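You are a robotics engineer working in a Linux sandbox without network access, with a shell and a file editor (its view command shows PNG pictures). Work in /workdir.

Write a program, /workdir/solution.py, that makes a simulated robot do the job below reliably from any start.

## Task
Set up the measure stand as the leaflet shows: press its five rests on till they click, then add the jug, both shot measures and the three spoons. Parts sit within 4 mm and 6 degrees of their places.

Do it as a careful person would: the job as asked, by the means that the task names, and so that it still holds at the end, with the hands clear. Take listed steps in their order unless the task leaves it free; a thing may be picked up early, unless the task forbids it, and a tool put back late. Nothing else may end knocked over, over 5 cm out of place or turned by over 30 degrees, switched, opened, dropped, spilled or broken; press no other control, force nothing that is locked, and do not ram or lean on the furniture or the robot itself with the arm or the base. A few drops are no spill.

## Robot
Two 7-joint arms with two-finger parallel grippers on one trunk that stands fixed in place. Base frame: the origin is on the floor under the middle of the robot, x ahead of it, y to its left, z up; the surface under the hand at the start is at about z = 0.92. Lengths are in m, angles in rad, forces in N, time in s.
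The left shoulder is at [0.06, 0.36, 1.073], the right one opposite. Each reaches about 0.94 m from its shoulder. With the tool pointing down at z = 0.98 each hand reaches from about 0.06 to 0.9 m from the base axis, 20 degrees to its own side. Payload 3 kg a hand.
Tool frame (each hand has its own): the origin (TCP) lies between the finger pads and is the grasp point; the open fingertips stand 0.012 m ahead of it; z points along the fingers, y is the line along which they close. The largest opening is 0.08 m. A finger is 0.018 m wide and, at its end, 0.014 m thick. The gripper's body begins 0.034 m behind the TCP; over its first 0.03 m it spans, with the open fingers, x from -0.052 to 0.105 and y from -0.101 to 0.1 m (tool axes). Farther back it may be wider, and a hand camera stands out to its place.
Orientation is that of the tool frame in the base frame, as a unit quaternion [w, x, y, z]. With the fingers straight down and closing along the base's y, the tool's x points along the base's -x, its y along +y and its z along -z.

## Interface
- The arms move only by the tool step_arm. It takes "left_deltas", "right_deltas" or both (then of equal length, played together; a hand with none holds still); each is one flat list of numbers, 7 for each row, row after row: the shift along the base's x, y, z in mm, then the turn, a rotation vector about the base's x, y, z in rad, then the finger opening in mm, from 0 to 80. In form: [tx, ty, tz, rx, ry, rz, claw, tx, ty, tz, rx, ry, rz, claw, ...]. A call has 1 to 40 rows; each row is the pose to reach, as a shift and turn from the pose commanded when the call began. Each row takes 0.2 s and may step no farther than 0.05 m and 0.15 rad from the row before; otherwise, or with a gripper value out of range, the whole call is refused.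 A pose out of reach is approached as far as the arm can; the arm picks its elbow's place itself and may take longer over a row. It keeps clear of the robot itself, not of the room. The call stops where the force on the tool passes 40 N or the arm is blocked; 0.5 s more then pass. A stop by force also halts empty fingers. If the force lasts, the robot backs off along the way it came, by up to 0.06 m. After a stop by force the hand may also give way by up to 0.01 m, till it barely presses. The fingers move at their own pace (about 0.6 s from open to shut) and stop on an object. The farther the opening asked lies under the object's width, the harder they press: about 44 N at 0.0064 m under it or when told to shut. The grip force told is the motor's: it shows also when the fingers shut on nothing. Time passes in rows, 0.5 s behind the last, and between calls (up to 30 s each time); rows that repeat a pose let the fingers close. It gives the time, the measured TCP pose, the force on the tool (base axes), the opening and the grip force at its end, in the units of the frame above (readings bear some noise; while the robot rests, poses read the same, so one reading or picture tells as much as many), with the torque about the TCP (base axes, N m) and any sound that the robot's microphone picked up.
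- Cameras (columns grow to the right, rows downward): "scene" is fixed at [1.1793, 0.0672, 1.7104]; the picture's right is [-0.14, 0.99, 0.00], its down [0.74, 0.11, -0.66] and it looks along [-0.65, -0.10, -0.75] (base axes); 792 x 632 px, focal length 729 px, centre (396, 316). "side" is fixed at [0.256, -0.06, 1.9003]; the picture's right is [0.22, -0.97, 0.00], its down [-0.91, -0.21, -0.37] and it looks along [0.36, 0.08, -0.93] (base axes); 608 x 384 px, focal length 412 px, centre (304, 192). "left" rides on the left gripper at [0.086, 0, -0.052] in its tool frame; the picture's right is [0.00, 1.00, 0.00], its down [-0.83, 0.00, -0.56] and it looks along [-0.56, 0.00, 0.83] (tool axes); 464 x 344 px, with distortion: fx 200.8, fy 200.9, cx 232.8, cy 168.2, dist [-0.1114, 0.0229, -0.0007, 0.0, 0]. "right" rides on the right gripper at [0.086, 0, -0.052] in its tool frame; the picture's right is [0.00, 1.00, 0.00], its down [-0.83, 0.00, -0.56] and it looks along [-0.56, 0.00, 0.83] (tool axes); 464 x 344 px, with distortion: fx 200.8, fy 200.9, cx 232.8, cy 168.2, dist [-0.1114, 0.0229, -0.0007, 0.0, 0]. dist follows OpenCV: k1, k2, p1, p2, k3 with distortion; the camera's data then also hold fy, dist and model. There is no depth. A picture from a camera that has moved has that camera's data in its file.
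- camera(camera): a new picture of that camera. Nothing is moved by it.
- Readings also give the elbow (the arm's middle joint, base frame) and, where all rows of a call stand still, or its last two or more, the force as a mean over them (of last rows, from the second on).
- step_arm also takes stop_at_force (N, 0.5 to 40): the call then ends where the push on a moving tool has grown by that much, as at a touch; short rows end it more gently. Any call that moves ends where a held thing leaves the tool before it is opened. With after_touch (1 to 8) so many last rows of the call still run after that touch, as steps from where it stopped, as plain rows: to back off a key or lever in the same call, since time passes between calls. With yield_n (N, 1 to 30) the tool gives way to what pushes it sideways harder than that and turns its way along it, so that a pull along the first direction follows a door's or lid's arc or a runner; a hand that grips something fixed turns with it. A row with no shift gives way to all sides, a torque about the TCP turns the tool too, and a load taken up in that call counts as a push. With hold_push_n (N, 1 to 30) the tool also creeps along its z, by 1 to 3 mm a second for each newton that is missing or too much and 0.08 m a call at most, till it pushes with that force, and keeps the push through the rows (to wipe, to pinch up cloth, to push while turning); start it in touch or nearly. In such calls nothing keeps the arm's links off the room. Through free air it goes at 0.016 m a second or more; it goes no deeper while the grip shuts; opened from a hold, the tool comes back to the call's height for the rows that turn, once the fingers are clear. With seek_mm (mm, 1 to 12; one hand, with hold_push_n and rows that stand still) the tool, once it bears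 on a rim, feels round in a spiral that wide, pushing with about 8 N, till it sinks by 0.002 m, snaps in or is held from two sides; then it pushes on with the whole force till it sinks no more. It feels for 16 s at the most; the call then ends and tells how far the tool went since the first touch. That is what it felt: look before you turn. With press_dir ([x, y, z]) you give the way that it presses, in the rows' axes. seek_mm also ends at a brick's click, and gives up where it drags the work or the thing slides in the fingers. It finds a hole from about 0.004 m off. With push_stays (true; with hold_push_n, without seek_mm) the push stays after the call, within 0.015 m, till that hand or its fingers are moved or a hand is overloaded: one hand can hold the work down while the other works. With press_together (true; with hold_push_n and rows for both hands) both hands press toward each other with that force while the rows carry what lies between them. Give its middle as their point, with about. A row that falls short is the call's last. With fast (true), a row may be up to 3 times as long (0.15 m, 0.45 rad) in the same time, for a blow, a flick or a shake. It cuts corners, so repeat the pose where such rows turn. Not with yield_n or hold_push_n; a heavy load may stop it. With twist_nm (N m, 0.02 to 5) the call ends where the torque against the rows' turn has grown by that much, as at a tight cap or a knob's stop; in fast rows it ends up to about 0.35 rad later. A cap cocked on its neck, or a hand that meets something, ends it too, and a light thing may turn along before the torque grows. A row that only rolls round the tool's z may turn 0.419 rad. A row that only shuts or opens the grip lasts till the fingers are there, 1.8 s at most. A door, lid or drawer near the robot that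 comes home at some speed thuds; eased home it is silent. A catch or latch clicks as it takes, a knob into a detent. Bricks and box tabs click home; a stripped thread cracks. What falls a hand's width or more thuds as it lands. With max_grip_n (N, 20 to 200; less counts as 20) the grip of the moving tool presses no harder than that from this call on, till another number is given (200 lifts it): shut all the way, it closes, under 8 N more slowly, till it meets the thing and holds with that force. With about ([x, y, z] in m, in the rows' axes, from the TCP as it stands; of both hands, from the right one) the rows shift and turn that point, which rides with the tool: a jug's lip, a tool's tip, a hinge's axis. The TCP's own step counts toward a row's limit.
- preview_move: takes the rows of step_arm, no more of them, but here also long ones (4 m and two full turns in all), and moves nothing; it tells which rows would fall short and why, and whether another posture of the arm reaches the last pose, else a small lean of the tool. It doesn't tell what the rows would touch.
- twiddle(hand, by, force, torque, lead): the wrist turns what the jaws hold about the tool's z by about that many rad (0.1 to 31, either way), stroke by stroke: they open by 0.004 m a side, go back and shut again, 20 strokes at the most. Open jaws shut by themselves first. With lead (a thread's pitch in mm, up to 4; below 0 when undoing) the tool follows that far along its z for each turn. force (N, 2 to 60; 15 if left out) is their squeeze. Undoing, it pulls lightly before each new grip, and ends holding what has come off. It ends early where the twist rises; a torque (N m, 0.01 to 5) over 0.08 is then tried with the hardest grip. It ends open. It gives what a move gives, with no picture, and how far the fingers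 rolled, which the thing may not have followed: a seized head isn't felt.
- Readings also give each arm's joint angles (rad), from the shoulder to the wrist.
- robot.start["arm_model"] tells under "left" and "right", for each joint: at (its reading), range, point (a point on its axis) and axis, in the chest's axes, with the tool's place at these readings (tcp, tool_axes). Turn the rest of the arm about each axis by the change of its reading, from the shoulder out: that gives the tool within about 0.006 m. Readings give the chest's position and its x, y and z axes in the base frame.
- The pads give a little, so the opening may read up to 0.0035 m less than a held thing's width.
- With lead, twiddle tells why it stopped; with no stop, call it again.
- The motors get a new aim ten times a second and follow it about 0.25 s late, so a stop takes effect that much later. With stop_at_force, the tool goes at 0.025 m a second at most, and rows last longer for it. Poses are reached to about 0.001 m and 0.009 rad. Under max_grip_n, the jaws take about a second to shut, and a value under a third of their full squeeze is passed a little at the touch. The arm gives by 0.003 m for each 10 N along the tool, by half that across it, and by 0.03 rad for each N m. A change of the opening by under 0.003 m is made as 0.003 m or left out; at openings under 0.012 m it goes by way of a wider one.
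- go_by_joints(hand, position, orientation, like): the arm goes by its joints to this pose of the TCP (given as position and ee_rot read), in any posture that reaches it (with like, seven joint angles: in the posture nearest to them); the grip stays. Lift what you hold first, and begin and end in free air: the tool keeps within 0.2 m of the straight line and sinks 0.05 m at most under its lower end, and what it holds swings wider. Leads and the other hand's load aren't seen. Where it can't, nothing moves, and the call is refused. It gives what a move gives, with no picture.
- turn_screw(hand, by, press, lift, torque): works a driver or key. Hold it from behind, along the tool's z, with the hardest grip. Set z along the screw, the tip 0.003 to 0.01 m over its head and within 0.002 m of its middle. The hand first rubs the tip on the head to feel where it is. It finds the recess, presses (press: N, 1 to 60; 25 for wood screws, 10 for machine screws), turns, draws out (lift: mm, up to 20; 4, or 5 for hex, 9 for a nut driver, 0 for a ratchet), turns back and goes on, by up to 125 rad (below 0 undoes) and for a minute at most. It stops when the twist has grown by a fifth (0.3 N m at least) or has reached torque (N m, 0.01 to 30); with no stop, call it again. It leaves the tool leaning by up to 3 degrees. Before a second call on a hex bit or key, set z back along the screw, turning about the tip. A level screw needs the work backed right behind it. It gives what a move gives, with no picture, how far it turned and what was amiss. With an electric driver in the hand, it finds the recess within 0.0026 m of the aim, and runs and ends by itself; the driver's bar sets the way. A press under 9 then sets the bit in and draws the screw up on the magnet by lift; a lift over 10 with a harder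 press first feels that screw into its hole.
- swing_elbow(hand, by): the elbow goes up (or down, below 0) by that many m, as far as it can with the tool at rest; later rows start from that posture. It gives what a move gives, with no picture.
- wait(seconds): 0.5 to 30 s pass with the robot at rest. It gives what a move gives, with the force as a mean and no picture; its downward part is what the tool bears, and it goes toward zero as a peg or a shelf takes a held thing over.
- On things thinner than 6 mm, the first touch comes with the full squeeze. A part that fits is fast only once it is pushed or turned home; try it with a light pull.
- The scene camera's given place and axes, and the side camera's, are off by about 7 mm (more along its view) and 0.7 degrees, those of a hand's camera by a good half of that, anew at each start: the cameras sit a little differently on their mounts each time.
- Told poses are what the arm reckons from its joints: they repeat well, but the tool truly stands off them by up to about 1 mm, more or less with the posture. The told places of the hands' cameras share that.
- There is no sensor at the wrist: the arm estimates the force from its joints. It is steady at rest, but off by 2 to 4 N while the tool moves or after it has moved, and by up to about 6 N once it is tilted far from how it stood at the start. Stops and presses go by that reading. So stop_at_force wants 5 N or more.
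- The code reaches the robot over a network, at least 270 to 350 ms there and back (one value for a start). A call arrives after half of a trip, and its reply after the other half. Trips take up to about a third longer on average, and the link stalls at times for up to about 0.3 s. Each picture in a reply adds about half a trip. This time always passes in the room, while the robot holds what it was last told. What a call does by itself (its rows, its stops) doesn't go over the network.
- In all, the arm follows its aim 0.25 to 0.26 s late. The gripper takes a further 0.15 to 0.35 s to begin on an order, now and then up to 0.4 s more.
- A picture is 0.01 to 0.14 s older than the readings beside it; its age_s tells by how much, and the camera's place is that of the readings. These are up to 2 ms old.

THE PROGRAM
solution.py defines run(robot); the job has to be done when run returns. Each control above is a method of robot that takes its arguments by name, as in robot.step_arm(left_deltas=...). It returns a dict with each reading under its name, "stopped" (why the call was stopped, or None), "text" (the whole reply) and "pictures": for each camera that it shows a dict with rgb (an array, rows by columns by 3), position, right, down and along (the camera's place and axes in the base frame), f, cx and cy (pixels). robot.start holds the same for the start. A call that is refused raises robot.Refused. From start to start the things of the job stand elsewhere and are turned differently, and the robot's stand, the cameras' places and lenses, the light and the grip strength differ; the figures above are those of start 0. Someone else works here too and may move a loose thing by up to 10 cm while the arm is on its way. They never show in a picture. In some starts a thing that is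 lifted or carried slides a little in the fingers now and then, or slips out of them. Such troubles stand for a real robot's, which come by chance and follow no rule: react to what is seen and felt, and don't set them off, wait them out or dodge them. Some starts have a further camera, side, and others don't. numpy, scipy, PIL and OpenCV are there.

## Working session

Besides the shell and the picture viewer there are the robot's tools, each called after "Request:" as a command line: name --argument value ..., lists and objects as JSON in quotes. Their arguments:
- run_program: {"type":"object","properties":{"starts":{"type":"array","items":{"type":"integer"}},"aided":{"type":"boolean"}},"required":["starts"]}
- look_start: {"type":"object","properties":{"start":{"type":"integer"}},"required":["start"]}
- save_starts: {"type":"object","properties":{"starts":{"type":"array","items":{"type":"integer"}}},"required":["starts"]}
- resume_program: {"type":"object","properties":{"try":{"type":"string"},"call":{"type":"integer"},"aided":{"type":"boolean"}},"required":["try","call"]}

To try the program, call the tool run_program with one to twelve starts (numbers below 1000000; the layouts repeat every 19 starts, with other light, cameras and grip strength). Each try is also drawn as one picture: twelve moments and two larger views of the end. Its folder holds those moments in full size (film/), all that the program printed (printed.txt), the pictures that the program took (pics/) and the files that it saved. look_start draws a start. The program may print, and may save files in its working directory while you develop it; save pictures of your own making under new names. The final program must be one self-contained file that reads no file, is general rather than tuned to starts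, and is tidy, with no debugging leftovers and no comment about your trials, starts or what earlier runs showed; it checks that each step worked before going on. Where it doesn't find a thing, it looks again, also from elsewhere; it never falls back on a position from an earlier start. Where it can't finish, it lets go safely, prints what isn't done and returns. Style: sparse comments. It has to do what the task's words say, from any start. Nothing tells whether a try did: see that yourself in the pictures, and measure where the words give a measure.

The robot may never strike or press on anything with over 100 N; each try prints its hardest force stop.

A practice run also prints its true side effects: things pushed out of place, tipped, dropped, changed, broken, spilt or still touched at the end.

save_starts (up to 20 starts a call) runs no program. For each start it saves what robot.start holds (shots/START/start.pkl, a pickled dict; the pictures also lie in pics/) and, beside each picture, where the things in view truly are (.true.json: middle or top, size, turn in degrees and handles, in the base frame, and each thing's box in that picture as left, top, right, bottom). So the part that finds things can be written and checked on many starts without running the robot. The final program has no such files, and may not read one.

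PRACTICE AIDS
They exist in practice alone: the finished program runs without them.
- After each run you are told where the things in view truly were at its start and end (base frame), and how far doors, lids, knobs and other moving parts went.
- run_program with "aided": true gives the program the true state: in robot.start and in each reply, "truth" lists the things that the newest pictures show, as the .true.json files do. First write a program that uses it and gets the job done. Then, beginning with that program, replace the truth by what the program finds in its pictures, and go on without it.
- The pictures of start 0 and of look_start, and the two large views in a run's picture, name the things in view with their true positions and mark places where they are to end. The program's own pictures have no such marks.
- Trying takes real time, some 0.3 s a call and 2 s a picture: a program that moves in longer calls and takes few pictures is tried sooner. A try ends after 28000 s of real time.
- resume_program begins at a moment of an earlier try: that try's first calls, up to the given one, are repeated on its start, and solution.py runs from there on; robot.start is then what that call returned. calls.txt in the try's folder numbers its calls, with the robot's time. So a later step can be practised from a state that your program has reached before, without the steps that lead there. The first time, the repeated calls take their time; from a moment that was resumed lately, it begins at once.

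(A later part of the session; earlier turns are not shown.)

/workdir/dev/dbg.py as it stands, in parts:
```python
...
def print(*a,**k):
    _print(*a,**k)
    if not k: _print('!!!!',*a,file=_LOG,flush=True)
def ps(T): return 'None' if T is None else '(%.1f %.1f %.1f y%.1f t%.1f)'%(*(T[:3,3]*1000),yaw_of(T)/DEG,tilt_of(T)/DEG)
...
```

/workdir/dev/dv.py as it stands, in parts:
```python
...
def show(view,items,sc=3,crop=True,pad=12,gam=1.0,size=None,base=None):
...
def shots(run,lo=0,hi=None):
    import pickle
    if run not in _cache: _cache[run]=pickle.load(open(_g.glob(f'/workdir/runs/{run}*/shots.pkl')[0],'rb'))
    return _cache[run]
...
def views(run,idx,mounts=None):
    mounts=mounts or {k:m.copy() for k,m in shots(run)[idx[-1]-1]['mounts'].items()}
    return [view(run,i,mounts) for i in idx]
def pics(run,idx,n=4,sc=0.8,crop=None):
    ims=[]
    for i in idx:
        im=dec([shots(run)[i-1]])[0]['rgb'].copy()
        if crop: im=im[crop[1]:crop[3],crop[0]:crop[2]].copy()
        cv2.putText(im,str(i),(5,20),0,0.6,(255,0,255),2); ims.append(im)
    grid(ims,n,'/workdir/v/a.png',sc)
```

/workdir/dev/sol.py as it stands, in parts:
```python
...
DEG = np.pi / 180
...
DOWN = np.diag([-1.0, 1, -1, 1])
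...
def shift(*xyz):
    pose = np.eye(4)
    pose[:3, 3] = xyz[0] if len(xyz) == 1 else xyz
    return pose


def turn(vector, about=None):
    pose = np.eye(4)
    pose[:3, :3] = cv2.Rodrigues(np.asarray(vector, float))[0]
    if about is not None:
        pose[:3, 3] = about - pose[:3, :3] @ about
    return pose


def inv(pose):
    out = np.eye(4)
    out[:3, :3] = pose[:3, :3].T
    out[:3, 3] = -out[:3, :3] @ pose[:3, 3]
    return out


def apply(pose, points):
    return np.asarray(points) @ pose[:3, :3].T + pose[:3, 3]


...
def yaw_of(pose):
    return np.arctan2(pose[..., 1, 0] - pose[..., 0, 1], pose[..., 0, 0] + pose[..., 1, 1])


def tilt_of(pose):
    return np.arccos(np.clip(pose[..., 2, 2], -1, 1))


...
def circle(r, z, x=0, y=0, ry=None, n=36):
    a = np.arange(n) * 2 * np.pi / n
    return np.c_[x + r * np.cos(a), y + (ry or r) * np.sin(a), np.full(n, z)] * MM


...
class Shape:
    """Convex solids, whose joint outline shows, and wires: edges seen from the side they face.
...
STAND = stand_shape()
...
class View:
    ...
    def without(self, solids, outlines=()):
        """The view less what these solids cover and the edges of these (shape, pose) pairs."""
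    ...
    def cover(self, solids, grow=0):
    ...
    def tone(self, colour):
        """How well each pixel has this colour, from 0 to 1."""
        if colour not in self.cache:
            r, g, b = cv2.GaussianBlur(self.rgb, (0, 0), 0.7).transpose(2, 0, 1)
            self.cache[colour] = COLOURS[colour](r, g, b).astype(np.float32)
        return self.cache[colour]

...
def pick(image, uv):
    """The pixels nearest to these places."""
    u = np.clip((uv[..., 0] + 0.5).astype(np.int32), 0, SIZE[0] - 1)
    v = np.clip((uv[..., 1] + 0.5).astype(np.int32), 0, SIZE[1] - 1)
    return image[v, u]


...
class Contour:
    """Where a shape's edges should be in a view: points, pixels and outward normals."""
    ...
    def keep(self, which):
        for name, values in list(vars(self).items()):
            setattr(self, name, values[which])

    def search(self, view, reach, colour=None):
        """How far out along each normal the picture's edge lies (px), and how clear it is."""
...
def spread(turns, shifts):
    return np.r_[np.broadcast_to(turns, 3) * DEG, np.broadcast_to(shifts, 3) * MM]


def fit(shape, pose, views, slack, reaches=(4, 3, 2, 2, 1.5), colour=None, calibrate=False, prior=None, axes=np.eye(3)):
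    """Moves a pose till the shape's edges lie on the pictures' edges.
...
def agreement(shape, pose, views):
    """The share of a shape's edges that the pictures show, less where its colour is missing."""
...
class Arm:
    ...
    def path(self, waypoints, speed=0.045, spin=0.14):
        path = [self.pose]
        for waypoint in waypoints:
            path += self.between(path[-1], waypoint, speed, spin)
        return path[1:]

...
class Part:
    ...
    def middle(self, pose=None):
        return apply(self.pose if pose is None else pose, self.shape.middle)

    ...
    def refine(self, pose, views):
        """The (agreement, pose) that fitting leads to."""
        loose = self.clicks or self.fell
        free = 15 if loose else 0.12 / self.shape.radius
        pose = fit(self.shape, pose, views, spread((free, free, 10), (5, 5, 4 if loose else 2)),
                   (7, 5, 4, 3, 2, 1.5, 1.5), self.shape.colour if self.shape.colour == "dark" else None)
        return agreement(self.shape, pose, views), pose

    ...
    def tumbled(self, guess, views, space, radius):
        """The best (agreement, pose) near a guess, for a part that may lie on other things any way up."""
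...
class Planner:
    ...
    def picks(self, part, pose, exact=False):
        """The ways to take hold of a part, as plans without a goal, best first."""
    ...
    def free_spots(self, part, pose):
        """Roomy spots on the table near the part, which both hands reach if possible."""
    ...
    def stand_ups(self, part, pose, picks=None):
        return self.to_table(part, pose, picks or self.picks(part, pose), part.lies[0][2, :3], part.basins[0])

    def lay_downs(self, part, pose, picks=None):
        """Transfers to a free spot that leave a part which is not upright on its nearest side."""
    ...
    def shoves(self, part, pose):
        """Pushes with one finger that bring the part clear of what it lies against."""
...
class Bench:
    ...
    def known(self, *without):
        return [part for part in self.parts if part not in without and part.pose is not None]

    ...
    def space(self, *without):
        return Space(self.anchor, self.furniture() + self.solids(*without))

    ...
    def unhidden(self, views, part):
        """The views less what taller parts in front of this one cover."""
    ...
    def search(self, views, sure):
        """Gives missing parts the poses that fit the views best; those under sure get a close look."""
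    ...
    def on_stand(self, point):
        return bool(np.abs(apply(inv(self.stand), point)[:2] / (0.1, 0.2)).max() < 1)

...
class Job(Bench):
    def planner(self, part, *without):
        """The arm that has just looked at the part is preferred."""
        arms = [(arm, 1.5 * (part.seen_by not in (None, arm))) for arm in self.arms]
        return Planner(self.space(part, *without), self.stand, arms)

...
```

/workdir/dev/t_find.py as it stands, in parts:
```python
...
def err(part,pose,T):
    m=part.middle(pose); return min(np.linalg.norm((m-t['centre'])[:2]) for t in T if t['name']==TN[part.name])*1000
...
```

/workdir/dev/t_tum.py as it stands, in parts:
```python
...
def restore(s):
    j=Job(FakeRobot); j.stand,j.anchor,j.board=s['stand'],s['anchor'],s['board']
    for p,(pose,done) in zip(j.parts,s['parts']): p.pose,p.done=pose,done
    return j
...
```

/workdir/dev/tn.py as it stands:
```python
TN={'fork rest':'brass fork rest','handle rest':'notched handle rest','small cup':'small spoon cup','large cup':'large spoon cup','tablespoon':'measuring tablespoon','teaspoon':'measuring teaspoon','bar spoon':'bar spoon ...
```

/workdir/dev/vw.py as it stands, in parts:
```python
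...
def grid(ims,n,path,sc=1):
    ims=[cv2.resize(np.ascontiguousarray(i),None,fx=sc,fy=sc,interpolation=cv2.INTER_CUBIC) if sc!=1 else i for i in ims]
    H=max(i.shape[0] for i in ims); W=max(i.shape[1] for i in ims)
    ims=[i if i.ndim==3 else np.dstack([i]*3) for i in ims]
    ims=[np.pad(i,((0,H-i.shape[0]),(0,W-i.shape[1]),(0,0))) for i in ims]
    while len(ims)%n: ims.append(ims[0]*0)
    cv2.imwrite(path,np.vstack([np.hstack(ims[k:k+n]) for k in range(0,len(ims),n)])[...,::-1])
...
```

```bash
cd /workdir && cat > /tmp/t.py <<'E'
import sys; sys.path.insert(0,'/workdir/dev'); sys.path.insert(0,'/workdir')
from t_tum import *
for i in (48,63,78):
    s=shots('015_start52')[i-1]; j=restore(s); part=j.parts[0]; print(i,ps(inv(j.stand)@part.pose),ps(j.stand))
    pl=j.planner(part); pk=pl.picks(part,part.pose); print(len(pk),[round(p.cost,1) for p in pk[:3]],[np.round(apply(inv(j.stand),x)*1000) for x in pl.free_spots(part,part.pose)])
    su=pl.stand_ups(part,part.pose); ld=pl.lay_downs(part,part.pose); print(len(su),len(ld),[len(pl.stand_ups(part,p.outcome)) for p in ld[:14]], [ (round(tilt_of(p.outcome)/DEG),round(yaw_of(p.goal@p.hold@DOWN)/DEG)) for p in ld], len(pl.shoves(part,part.pose)))
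    print([(p.name[:3],np.round(apply(inv(j.stand),p.middle())[:2]*1000)) for p in j.known()])
pics('015_start52',[46,61],2,1)
E
OMP_NUM_THREADS=1 python3 /tmp/t.py
```

```text
48 [-142.8   63.1    7.7] yaw 128.6 tilt 84.9 [636.1  52.3 920.4] yaw -0.0 tilt 0.0
0 [] [array([-320.,    0.,    0.]), array([-320.,  -80.,    0.]), array([-300.,   80.,    0.])]
0 0 [] [] 0
[('for', array([-127.,   53.])), ('for', array([-126.,   45.])), ('han', array([-177., -298.])), ('sma', array([-206., -198.])), ('lar', array([-140., -194.])), ('tab', array([ 26., 280.])), ('tea', array([-115.,  267.])), ('bar', array([-97., -13.])), ('sin', array([136., 261.])), ('dou', array([-168.,   97.])), ('jug', array([-106.,  504.]))]
63 [-143.    64.9    9.1] yaw 128.3 tilt 84.8 [636.7  51.6 919. ] yaw 0.4 tilt 0.1
0 [] [array([-220.,  140.,    0.]), array([-280.,  100.,    0.]), array([-300., -120.,    0.])]
0 0 [] [] 0
[('for', array([-127.,   54.])), ('for', array([-106.,   57.])), ('han', array([-180., -296.])), ('sma', array([-208., -196.])), ('lar', array([-142., -192.])), ('tab', array([ 28., 281.])), ('tea', array([-114.,  268.])), ('bar', array([-97., -13.])), ('sin', array([137., 261.])), ('dou', array([-341.,  -17.])), ('jug', array([-103.,  506.]))]
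78 [-143.    64.9    9.1] yaw 128.3 tilt 84.8 [636.7  51.6 919. ] yaw 0.4 tilt 0.1
0 [] [array([-180.,  120.,    0.]), array([-300., -120.,    0.]), array([-240.,   80.,    0.])]
0 0 [] [] 0
[('for', array([-127.,   54.])), ('for', array([-106.,   57.])), ('han', array([-180., -296.])), ('sma', array([-208., -196.])), ('lar', array([-142., -192.])), ('tab', array([ 28., 281.])), ('tea', array([-181.,  240.])), ('bar', array([-320.,  200.])), ('sin', array([137., 261.])), ('dou', array([-341.,  -17.])), ('jug', array([-103.,  506.]))]
```

View /workdir/v/a.png

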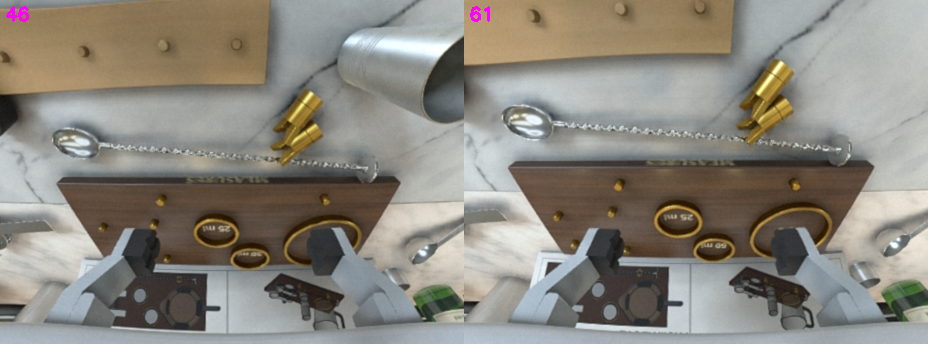

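```bash
cd /workdir && cat > /tmp/t.py <<'E'
import sys; sys.path.insert(0,'/workdir/dev'); sys.path.insert(0,'/workdir')
from t_tum import *
def brassless(v):
    w=copy.copy(v); w.cache={}; w.clear=v.clear&(cv2.dilate((v.tone('brass')>0.5).astype(np.uint8),np.ones((5,5),np.uint8))==0); return w
ims=[]
for run,i,k in [('015_start48',155,8),('015_start55',122,5),('015_start57',68,5),('015_start59',89,5),('015_start50',191,6)]:
    V=views(run,[i-2,i-1,i]); j=restore(shots(run)[i]); part=j.parts[k]; part.fell=True
    out=[(STAND,j.stand),*((o.shape,o.pose) for o in j.known(part))]
    A=[v.without([],out) for v in V]; B=[brassless(v) for v in V]; C=[brassless(v) for v in A]
    t=[t for s in V for t in s.s['truth'] if t['name']==TN[part.name]][0]
    print(run,[round(part.refine(part.pose,W)[0],2) for W in (V,A,B,C)],end=' ')
    for W in (A,B,C):
        guess=shift(np.array(t['centre'])+[0.015,-0.02,0]-part.middle())@part.pose
        sc,pose=part.tumbled(guess,W,j.space(part),0.05); print('| %.2f'%sc,np.round((part.middle(pose)-t['centre'])*1000),'t%.0f/%d'%(tilt_of(pose)/DEG,t['tilt']),end=' ')
    print(); ims+=[show(v,[(part.shape,pose)],size=(400,260),pad=40) for v in C[:2]]
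grid(ims[:8],4,'/workdir/v/a.png',1)
E
OMP_NUM_THREADS=1 python3 /tmp/t.py
```

```text
015_start48 [np.float64(0.58), np.float64(0.55), np.float64(0.34), np.float64(0.29)] | 0.85 [ 1.  1. -1.] t176/0 | 0.86 [ 1.  1. -1.] t176/0 | 0.86 [ 1.  1. -1.] t176/0 
015_start55 [np.float64(0.52), np.float64(0.43), np.float64(0.25), np.float64(0.3)] | 0.78 [-2.  4. 17.] t164/18 | 0.80 [-2.  4. 17.] t164/18 | 0.81 [-2.  4. 17.] t164/18 
015_start57 [np.float64(0.55), np.float64(0.3), np.float64(0.27), np.float64(0.28)] | 0.77 [-3.  3. 17.] t170/11 | 0.76 [-3.  3. 17.] t170/11 | 0.76 [-3.  3. 17.] t170/11 
015_start59 [np.float64(0.49), np.float64(0.42), np.float64(0.21), np.float64(0.18)] | 0.76 [ 1. -1. -2.] t31/32 | 0.43 [-54. -68. -14.] t160/32 | 0.76 [ 1. -1. -2.] t31/32 
015_start50 [np.float64(0.62), np.float64(0.62), np.float64(0.62), np.float64(0.62)] | 0.00 [-50. -57.   2.] t13/9 | 0.00 [-50. -57.   2.] t13/9 | 0.00 [-50. -57.   2.] t13/9 
```

View /workdir/v/a.png

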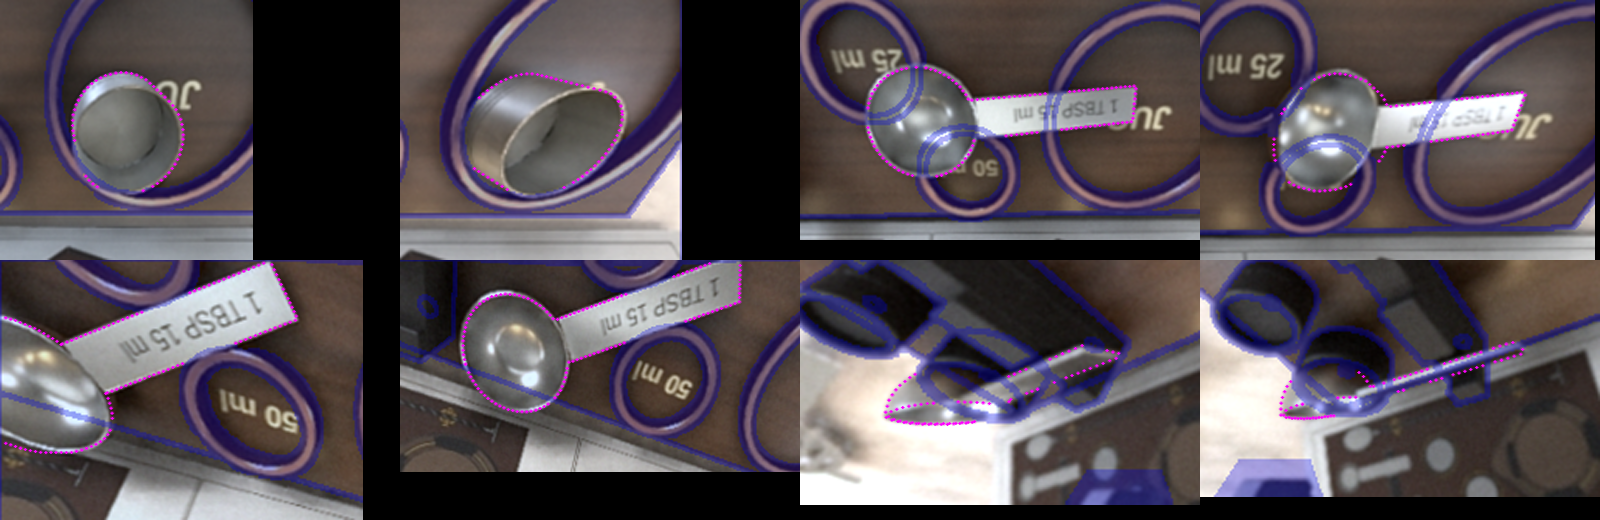

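```bash
cd /workdir && cat > /tmp/t.py <<'E'
import sys,glob,re; sys.path.insert(0,'/workdir/dev'); sys.path.insert(0,'/workdir')
from t_tum import *
def clarity(pose,views,radius,z,rim):
    found=count=0; mark=Shape([circle(radius,z)])
    for view in views:
        c=Contour(mark,pose,view,1.5)
        c.keep(pick(view.cover([apply(pose,rim)]),c.uv))
        if len(c.uv)<4: continue
        gap,s=c.search(view,2)
        found+=(s*np.exp(-(gap/2)**2)).sum(); count+=len(s)
    return found/(count+10)
K={'small cup':3,'large cup':4,'single measure':8,'double measure':9}
def run(f):
    out=[]; r=f.split('/')[-2]
    for l in open(f):
        m=re.search(r'examine\?? (small cup|large cup|single measure|double measure) . #(\d+) (\S+) \(.*t([\d.]+)\) (err.*tt(\d+))?',l)
        if not m or 30<float(m[4])<150: continue
        i=int(m[2]); k=K[m[1]]
        if i>=len(shots(r)) or r=='015_start48' and i>150: continue
        V=views(r,[i-2,i-1,i]); j=restore(shots(r)[i]); p=j.parts[k]
        if p.pose is None: continue
        pose=p.pose if p.pose[2,2]>0 else p.pose@turn(X*np.pi,p.shape.middle); h=p.shape.middle[2]*2000; R=p.shape.corners[:,0].max()*1000
        rim=circle(R-2.2,h)
        if k<5: v=[clarity(pose,V,3.3,h,rim)]+[clarity(pose,V,R-3.1,h-d,rim) for d in (4,6,8,10,12)]
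        elif k==8: v=[clarity(pose,V,17.6,h-d,rim) for d in (21,23,25,27)]
        else: v=[clarity(pose,V,17.6,h-d,rim) for d in (21,23,25,27,46,48,50,52)]
        out.append((k,m[6],r[-2:],i,np.round(v,2)))
    return out
from multiprocessing import Pool
R=sum(Pool(2).map(run,sorted(glob.glob('/workdir/runs/015*/log.txt'))),[])
for k in K.values():
    for flip in (0,1):
        A=[r for r in R if r[0]==k and (r[1] is None or int(r[1])>90)==flip]
        if A: M=np.array([a[4] for a in A]); print(k,flip,len(A),'min',M.min(0),'med',np.median(M,0).round(2),'max',M.max(0))
print([(r[2],r[3],r[4][2]) for r in R if r[0]==8])
E
OMP_NUM_THREADS=1 python3 /tmp/t.py
```

```text
3 0 12 min [0.   0.35 0.34 0.2  0.11 0.08] med [0.   0.39 0.38 0.24 0.14 0.12] max [0.05 0.42 0.44 0.29 0.2  0.19]
4 0 13 min [0.   0.24 0.32 0.33 0.19 0.1 ] med [0.   0.28 0.35 0.35 0.23 0.17] max [0.04 0.36 0.45 0.47 0.35 0.23]
4 1 5 min [0.43 0.   0.   0.   0.   0.01] med [0.44 0.   0.   0.   0.   0.01] max [0.45 0.   0.   0.   0.   0.02]
8 0 10 min [0.12 0.18 0.26 0.25] med [0.22 0.29 0.38 0.37] max [0.41 0.45 0.47 0.49]
9 0 11 min [0.02 0.   0.01 0.   0.   0.   0.   0.  ] med [0.08 0.04 0.03 0.04 0.15 0.27 0.27 0.29] max [0.12 0.08 0.09 0.08 0.2  0.34 0.37 0.41]
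9 1 2 min [0.27 0.36 0.39 0.28 0.02 0.01 0.02 0.03] med [0.27 0.37 0.4  0.29 0.02 0.02 0.03 0.04] max [0.27 0.38 0.41 0.29 0.02 0.03 0.04 0.05]
[('48', 147, np.float64(0.26)), ('51', 247, np.float64(0.41)), ('51', 253, np.float64(0.38)), ('51', 258, np.float64(0.4)), ('53', 108, np.float64(0.47)), ('53', 114, np.float64(0.37)), ('56', 90, np.float64(0.42)), ('56', 95, np.float64(0.37)), ('58', 136, np.float64(0.34)), ('58', 142, np.float64(0.29))]
```

```bash
cd /workdir && cat > /tmp/t.py <<'E'
import sys,glob,re; sys.path.insert(0,'/workdir/dev'); sys.path.insert(0,'/workdir')
from t_tum import *
K={'tablespoon':5,'teaspoon':6,'bar spoon':7}
def refine(p,pose,V,roll):
    free=0.12/p.shape.radius
    pose=fit(p.shape,pose,V,spread((free,roll,10),(5,5,2)),(7,5,4,3,2,1.5,1.5),axes=pose[:3,:3]); return agreement(p.shape,pose,V),pose
def rollof(T): return np.arcsin(T[2,0])/DEG
def run(f):
    out=[]; r=f.split('/')[-2]
    for l in open(f):
        m=re.search(r'examine (tablespoon|teaspoon|bar spoon) . #(\d+) (\S+) \(.*t([\d.]+)\) err.*tt(\d+)',l)
        if not m or float(m[4])>30 or r[-2:]=='52': continue
        i=int(m[2]); k=K[m[1]]
        if i>=len(shots(r)): continue
        V=views(r,[i-2,i-1,i]); j=restore(shots(r)[i]); p=j.parts[k]
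        if p.pose is None: continue
        V=j.unhidden(V,p); res=[refine(p,p.pose,V,x) for x in (4,9)]
        out.append((k,'on' if j.on_stand(p.middle()) and p.pose[2,3]>0.94 else '--',int(m[5]),'%.0f'%rollof(p.pose),*['%.0f(%.2f)'%(rollof(b),a) for a,b in res]))
    return out
from multiprocessing import Pool
R=sum(Pool(2).map(run,sorted(glob.glob('/workdir/runs/015*/log.txt'))),[])
for k in K.values(): print(k,' ; '.join(' '.join(map(str,r[1:])) for r in sorted(R) if r[0]==k))
E
OMP_NUM_THREADS=1 python3 /tmp/t.py
```

```text
5 -- 12 -0 -0(0.67) -0(0.67) ; -- 12 -0 -0(0.68) -0(0.68) ; -- 12 -0 -0(0.68) -1(0.67) ; -- 12 -0 -0(0.69) -0(0.69) ; -- 12 -0 -0(0.72) -0(0.72) ; -- 12 -0 -0(0.74) -0(0.74) ; -- 12 -0 -0(0.76) -0(0.76) ; -- 12 -0 -0(0.76) -0(0.76) ; -- 12 -0 -0(0.76) -0(0.76) ; -- 12 -0 -0(0.76) -0(0.76) ; -- 12 -0 -0(0.77) -0(0.77) ; -- 12 -0 -0(0.77) -0(0.77) ; -- 12 -0 -0(0.78) -0(0.78) ; -- 12 -0 -0(0.78) -0(0.78) ; -- 12 -0 -1(0.66) -1(0.66) ; -- 12 -0 -1(0.67) -1(0.67) ; -- 12 -0 -1(0.68) -1(0.67) ; -- 12 -0 -1(0.68) -1(0.68) ; -- 12 -0 -1(0.68) -1(0.68) ; -- 12 -0 -1(0.68) -1(0.68) ; -- 12 -0 -1(0.68) -1(0.68) ; -- 12 -0 -1(0.68) -1(0.68) ; -- 12 -0 -1(0.69) -1(0.69) ; -- 12 -0 -1(0.69) -1(0.69) ; -- 12 -0 0(0.75) 0(0.75) ; -- 12 -0 0(0.76) 0(0.76) ; -- 12 -0 0(0.77) 0(0.77) ; -- 12 -0 0(0.79) 0(0.79) ; -- 12 -0 1(0.76) 1(0.77) ; -- 12 -1 -0(0.68) -0(0.68) ; -- 12 -1 -1(0.65) -1(0.65) ; -- 12 -1 -1(0.66) -1(0.66) ; -- 12 -1 -1(0.66) -1(0.67) ; -- 12 -1 -1(0.67) -1(0.67) ; -- 12 -1 -1(0.67) -1(0.67) ; -- 12 -1 -1(0.68) -1(0.68) ; -- 12 -1 -1(0.68) -1(0.68) ; -- 12 -1 -1(0.68) -1(0.68) ; -- 12 -1 -1(0.68) -1(0.68) ; -- 12 -1 -1(0.68) -1(0.68) ; -- 12 -1 -1(0.68) -1(0.68) ; -- 12 -1 -1(0.69) -1(0.69) ; -- 12 -1 -1(0.69) -1(0.69) ; -- 12 0 -1(0.68) -1(0.68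) ; -- 12 0 0(0.75) 0(0.75) ; -- 12 0 0(0.75) 0(0.75) ; -- 12 0 0(0.76) 0(0.76) ; -- 12 0 0(0.76) 0(0.76) ; -- 12 0 0(0.76) 0(0.76) ; -- 12 0 0(0.78) 0(0.78) ; -- 12 0 0(0.78) 0(0.78) ; -- 12 0 0(0.79) 0(0.79) ; -- 12 0 1(0.69) 1(0.69) ; -- 12 0 1(0.71) 1(0.71) ; -- 12 0 1(0.74) 1(0.74) ; -- 12 1 1(0.67) 1(0.67) ; -- 12 1 1(0.69) 1(0.69) ; -- 12 1 1(0.69) 1(0.69) ; -- 12 1 1(0.70) 1(0.70) ; -- 12 1 1(0.70) 1(0.70) ; -- 12 1 1(0.71) 1(0.71) ; -- 12 1 1(0.74) 1(0.73) ; -- 12 1 1(0.74) 1(0.74) ; -- 12 1 1(0.76) 1(0.76) ; -- 12 1 2(0.73) 2(0.73) ; -- 12 1 2(0.74) 2(0.74) ; -- 12 1 2(0.75) 2(0.75) ; -- 12 1 2(0.76) 2(0.76) ; on 0 -0 -0(0.74) -0(0.74) ; on 0 -1 -1(0.77) -1(0.77) ; on 0 0 -0(0.77) -0(0.77) ; on 0 0 -0(0.77) -0(0.77) ; on 0 0 -1(0.69) -1(0.69) ; on 0 1 0(0.76) 0(0.76)
6 -- 9 -0 -0(0.67) -0(0.67) ; -- 9 -1 -1(0.70) -1(0.70) ; -- 9 -2 -1(0.77) -1(0.77) ; -- 9 0 0(0.71) -0(0.71) ; -- 9 0 1(0.73) 1(0.73) ; -- 9 1 1(0.71) 1(0.71) ; on 0 -0 -0(0.80) -0(0.80) ; on 0 -0 -1(0.79) -1(0.79) ; on 0 -1 -2(0.77) -2(0.77) ; on 0 -2 -2(0.78) -2(0.78) ; on 0 1 2(0.76) 2(0.76)
7 -- 0 0 -0(0.58) -1(0.58) ; -- 0 0 -0(0.67) -0(0.67) ; -- 0 0 -0(0.68) -0(0.67) ; -- 0 0 -1(0.65) -1(0.65) ; -- 0 0 -2(0.59) -3(0.58) ; -- 0 0 0(0.66) -0(0.66) ; -- 0 0 0(0.68) 0(0.68) ; -- 0 2 3(0.63) 3(0.63) ; on 2 -20 -19(0.77) -18(0.77) ; on 2 -20 -19(0.78) -18(0.78) ; on 2 -20 -20(0.72) -19(0.72) ; on 2 0 -1(0.78) -1(0.78) ; on 2 0 5(0.79) 13(0.79) ; on 4 0 1(0.75) 1(0.75) ; on 18 -0 2(0.76) 4(0.76) ; on 19 0 4(0.72) 7(0.72)
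```

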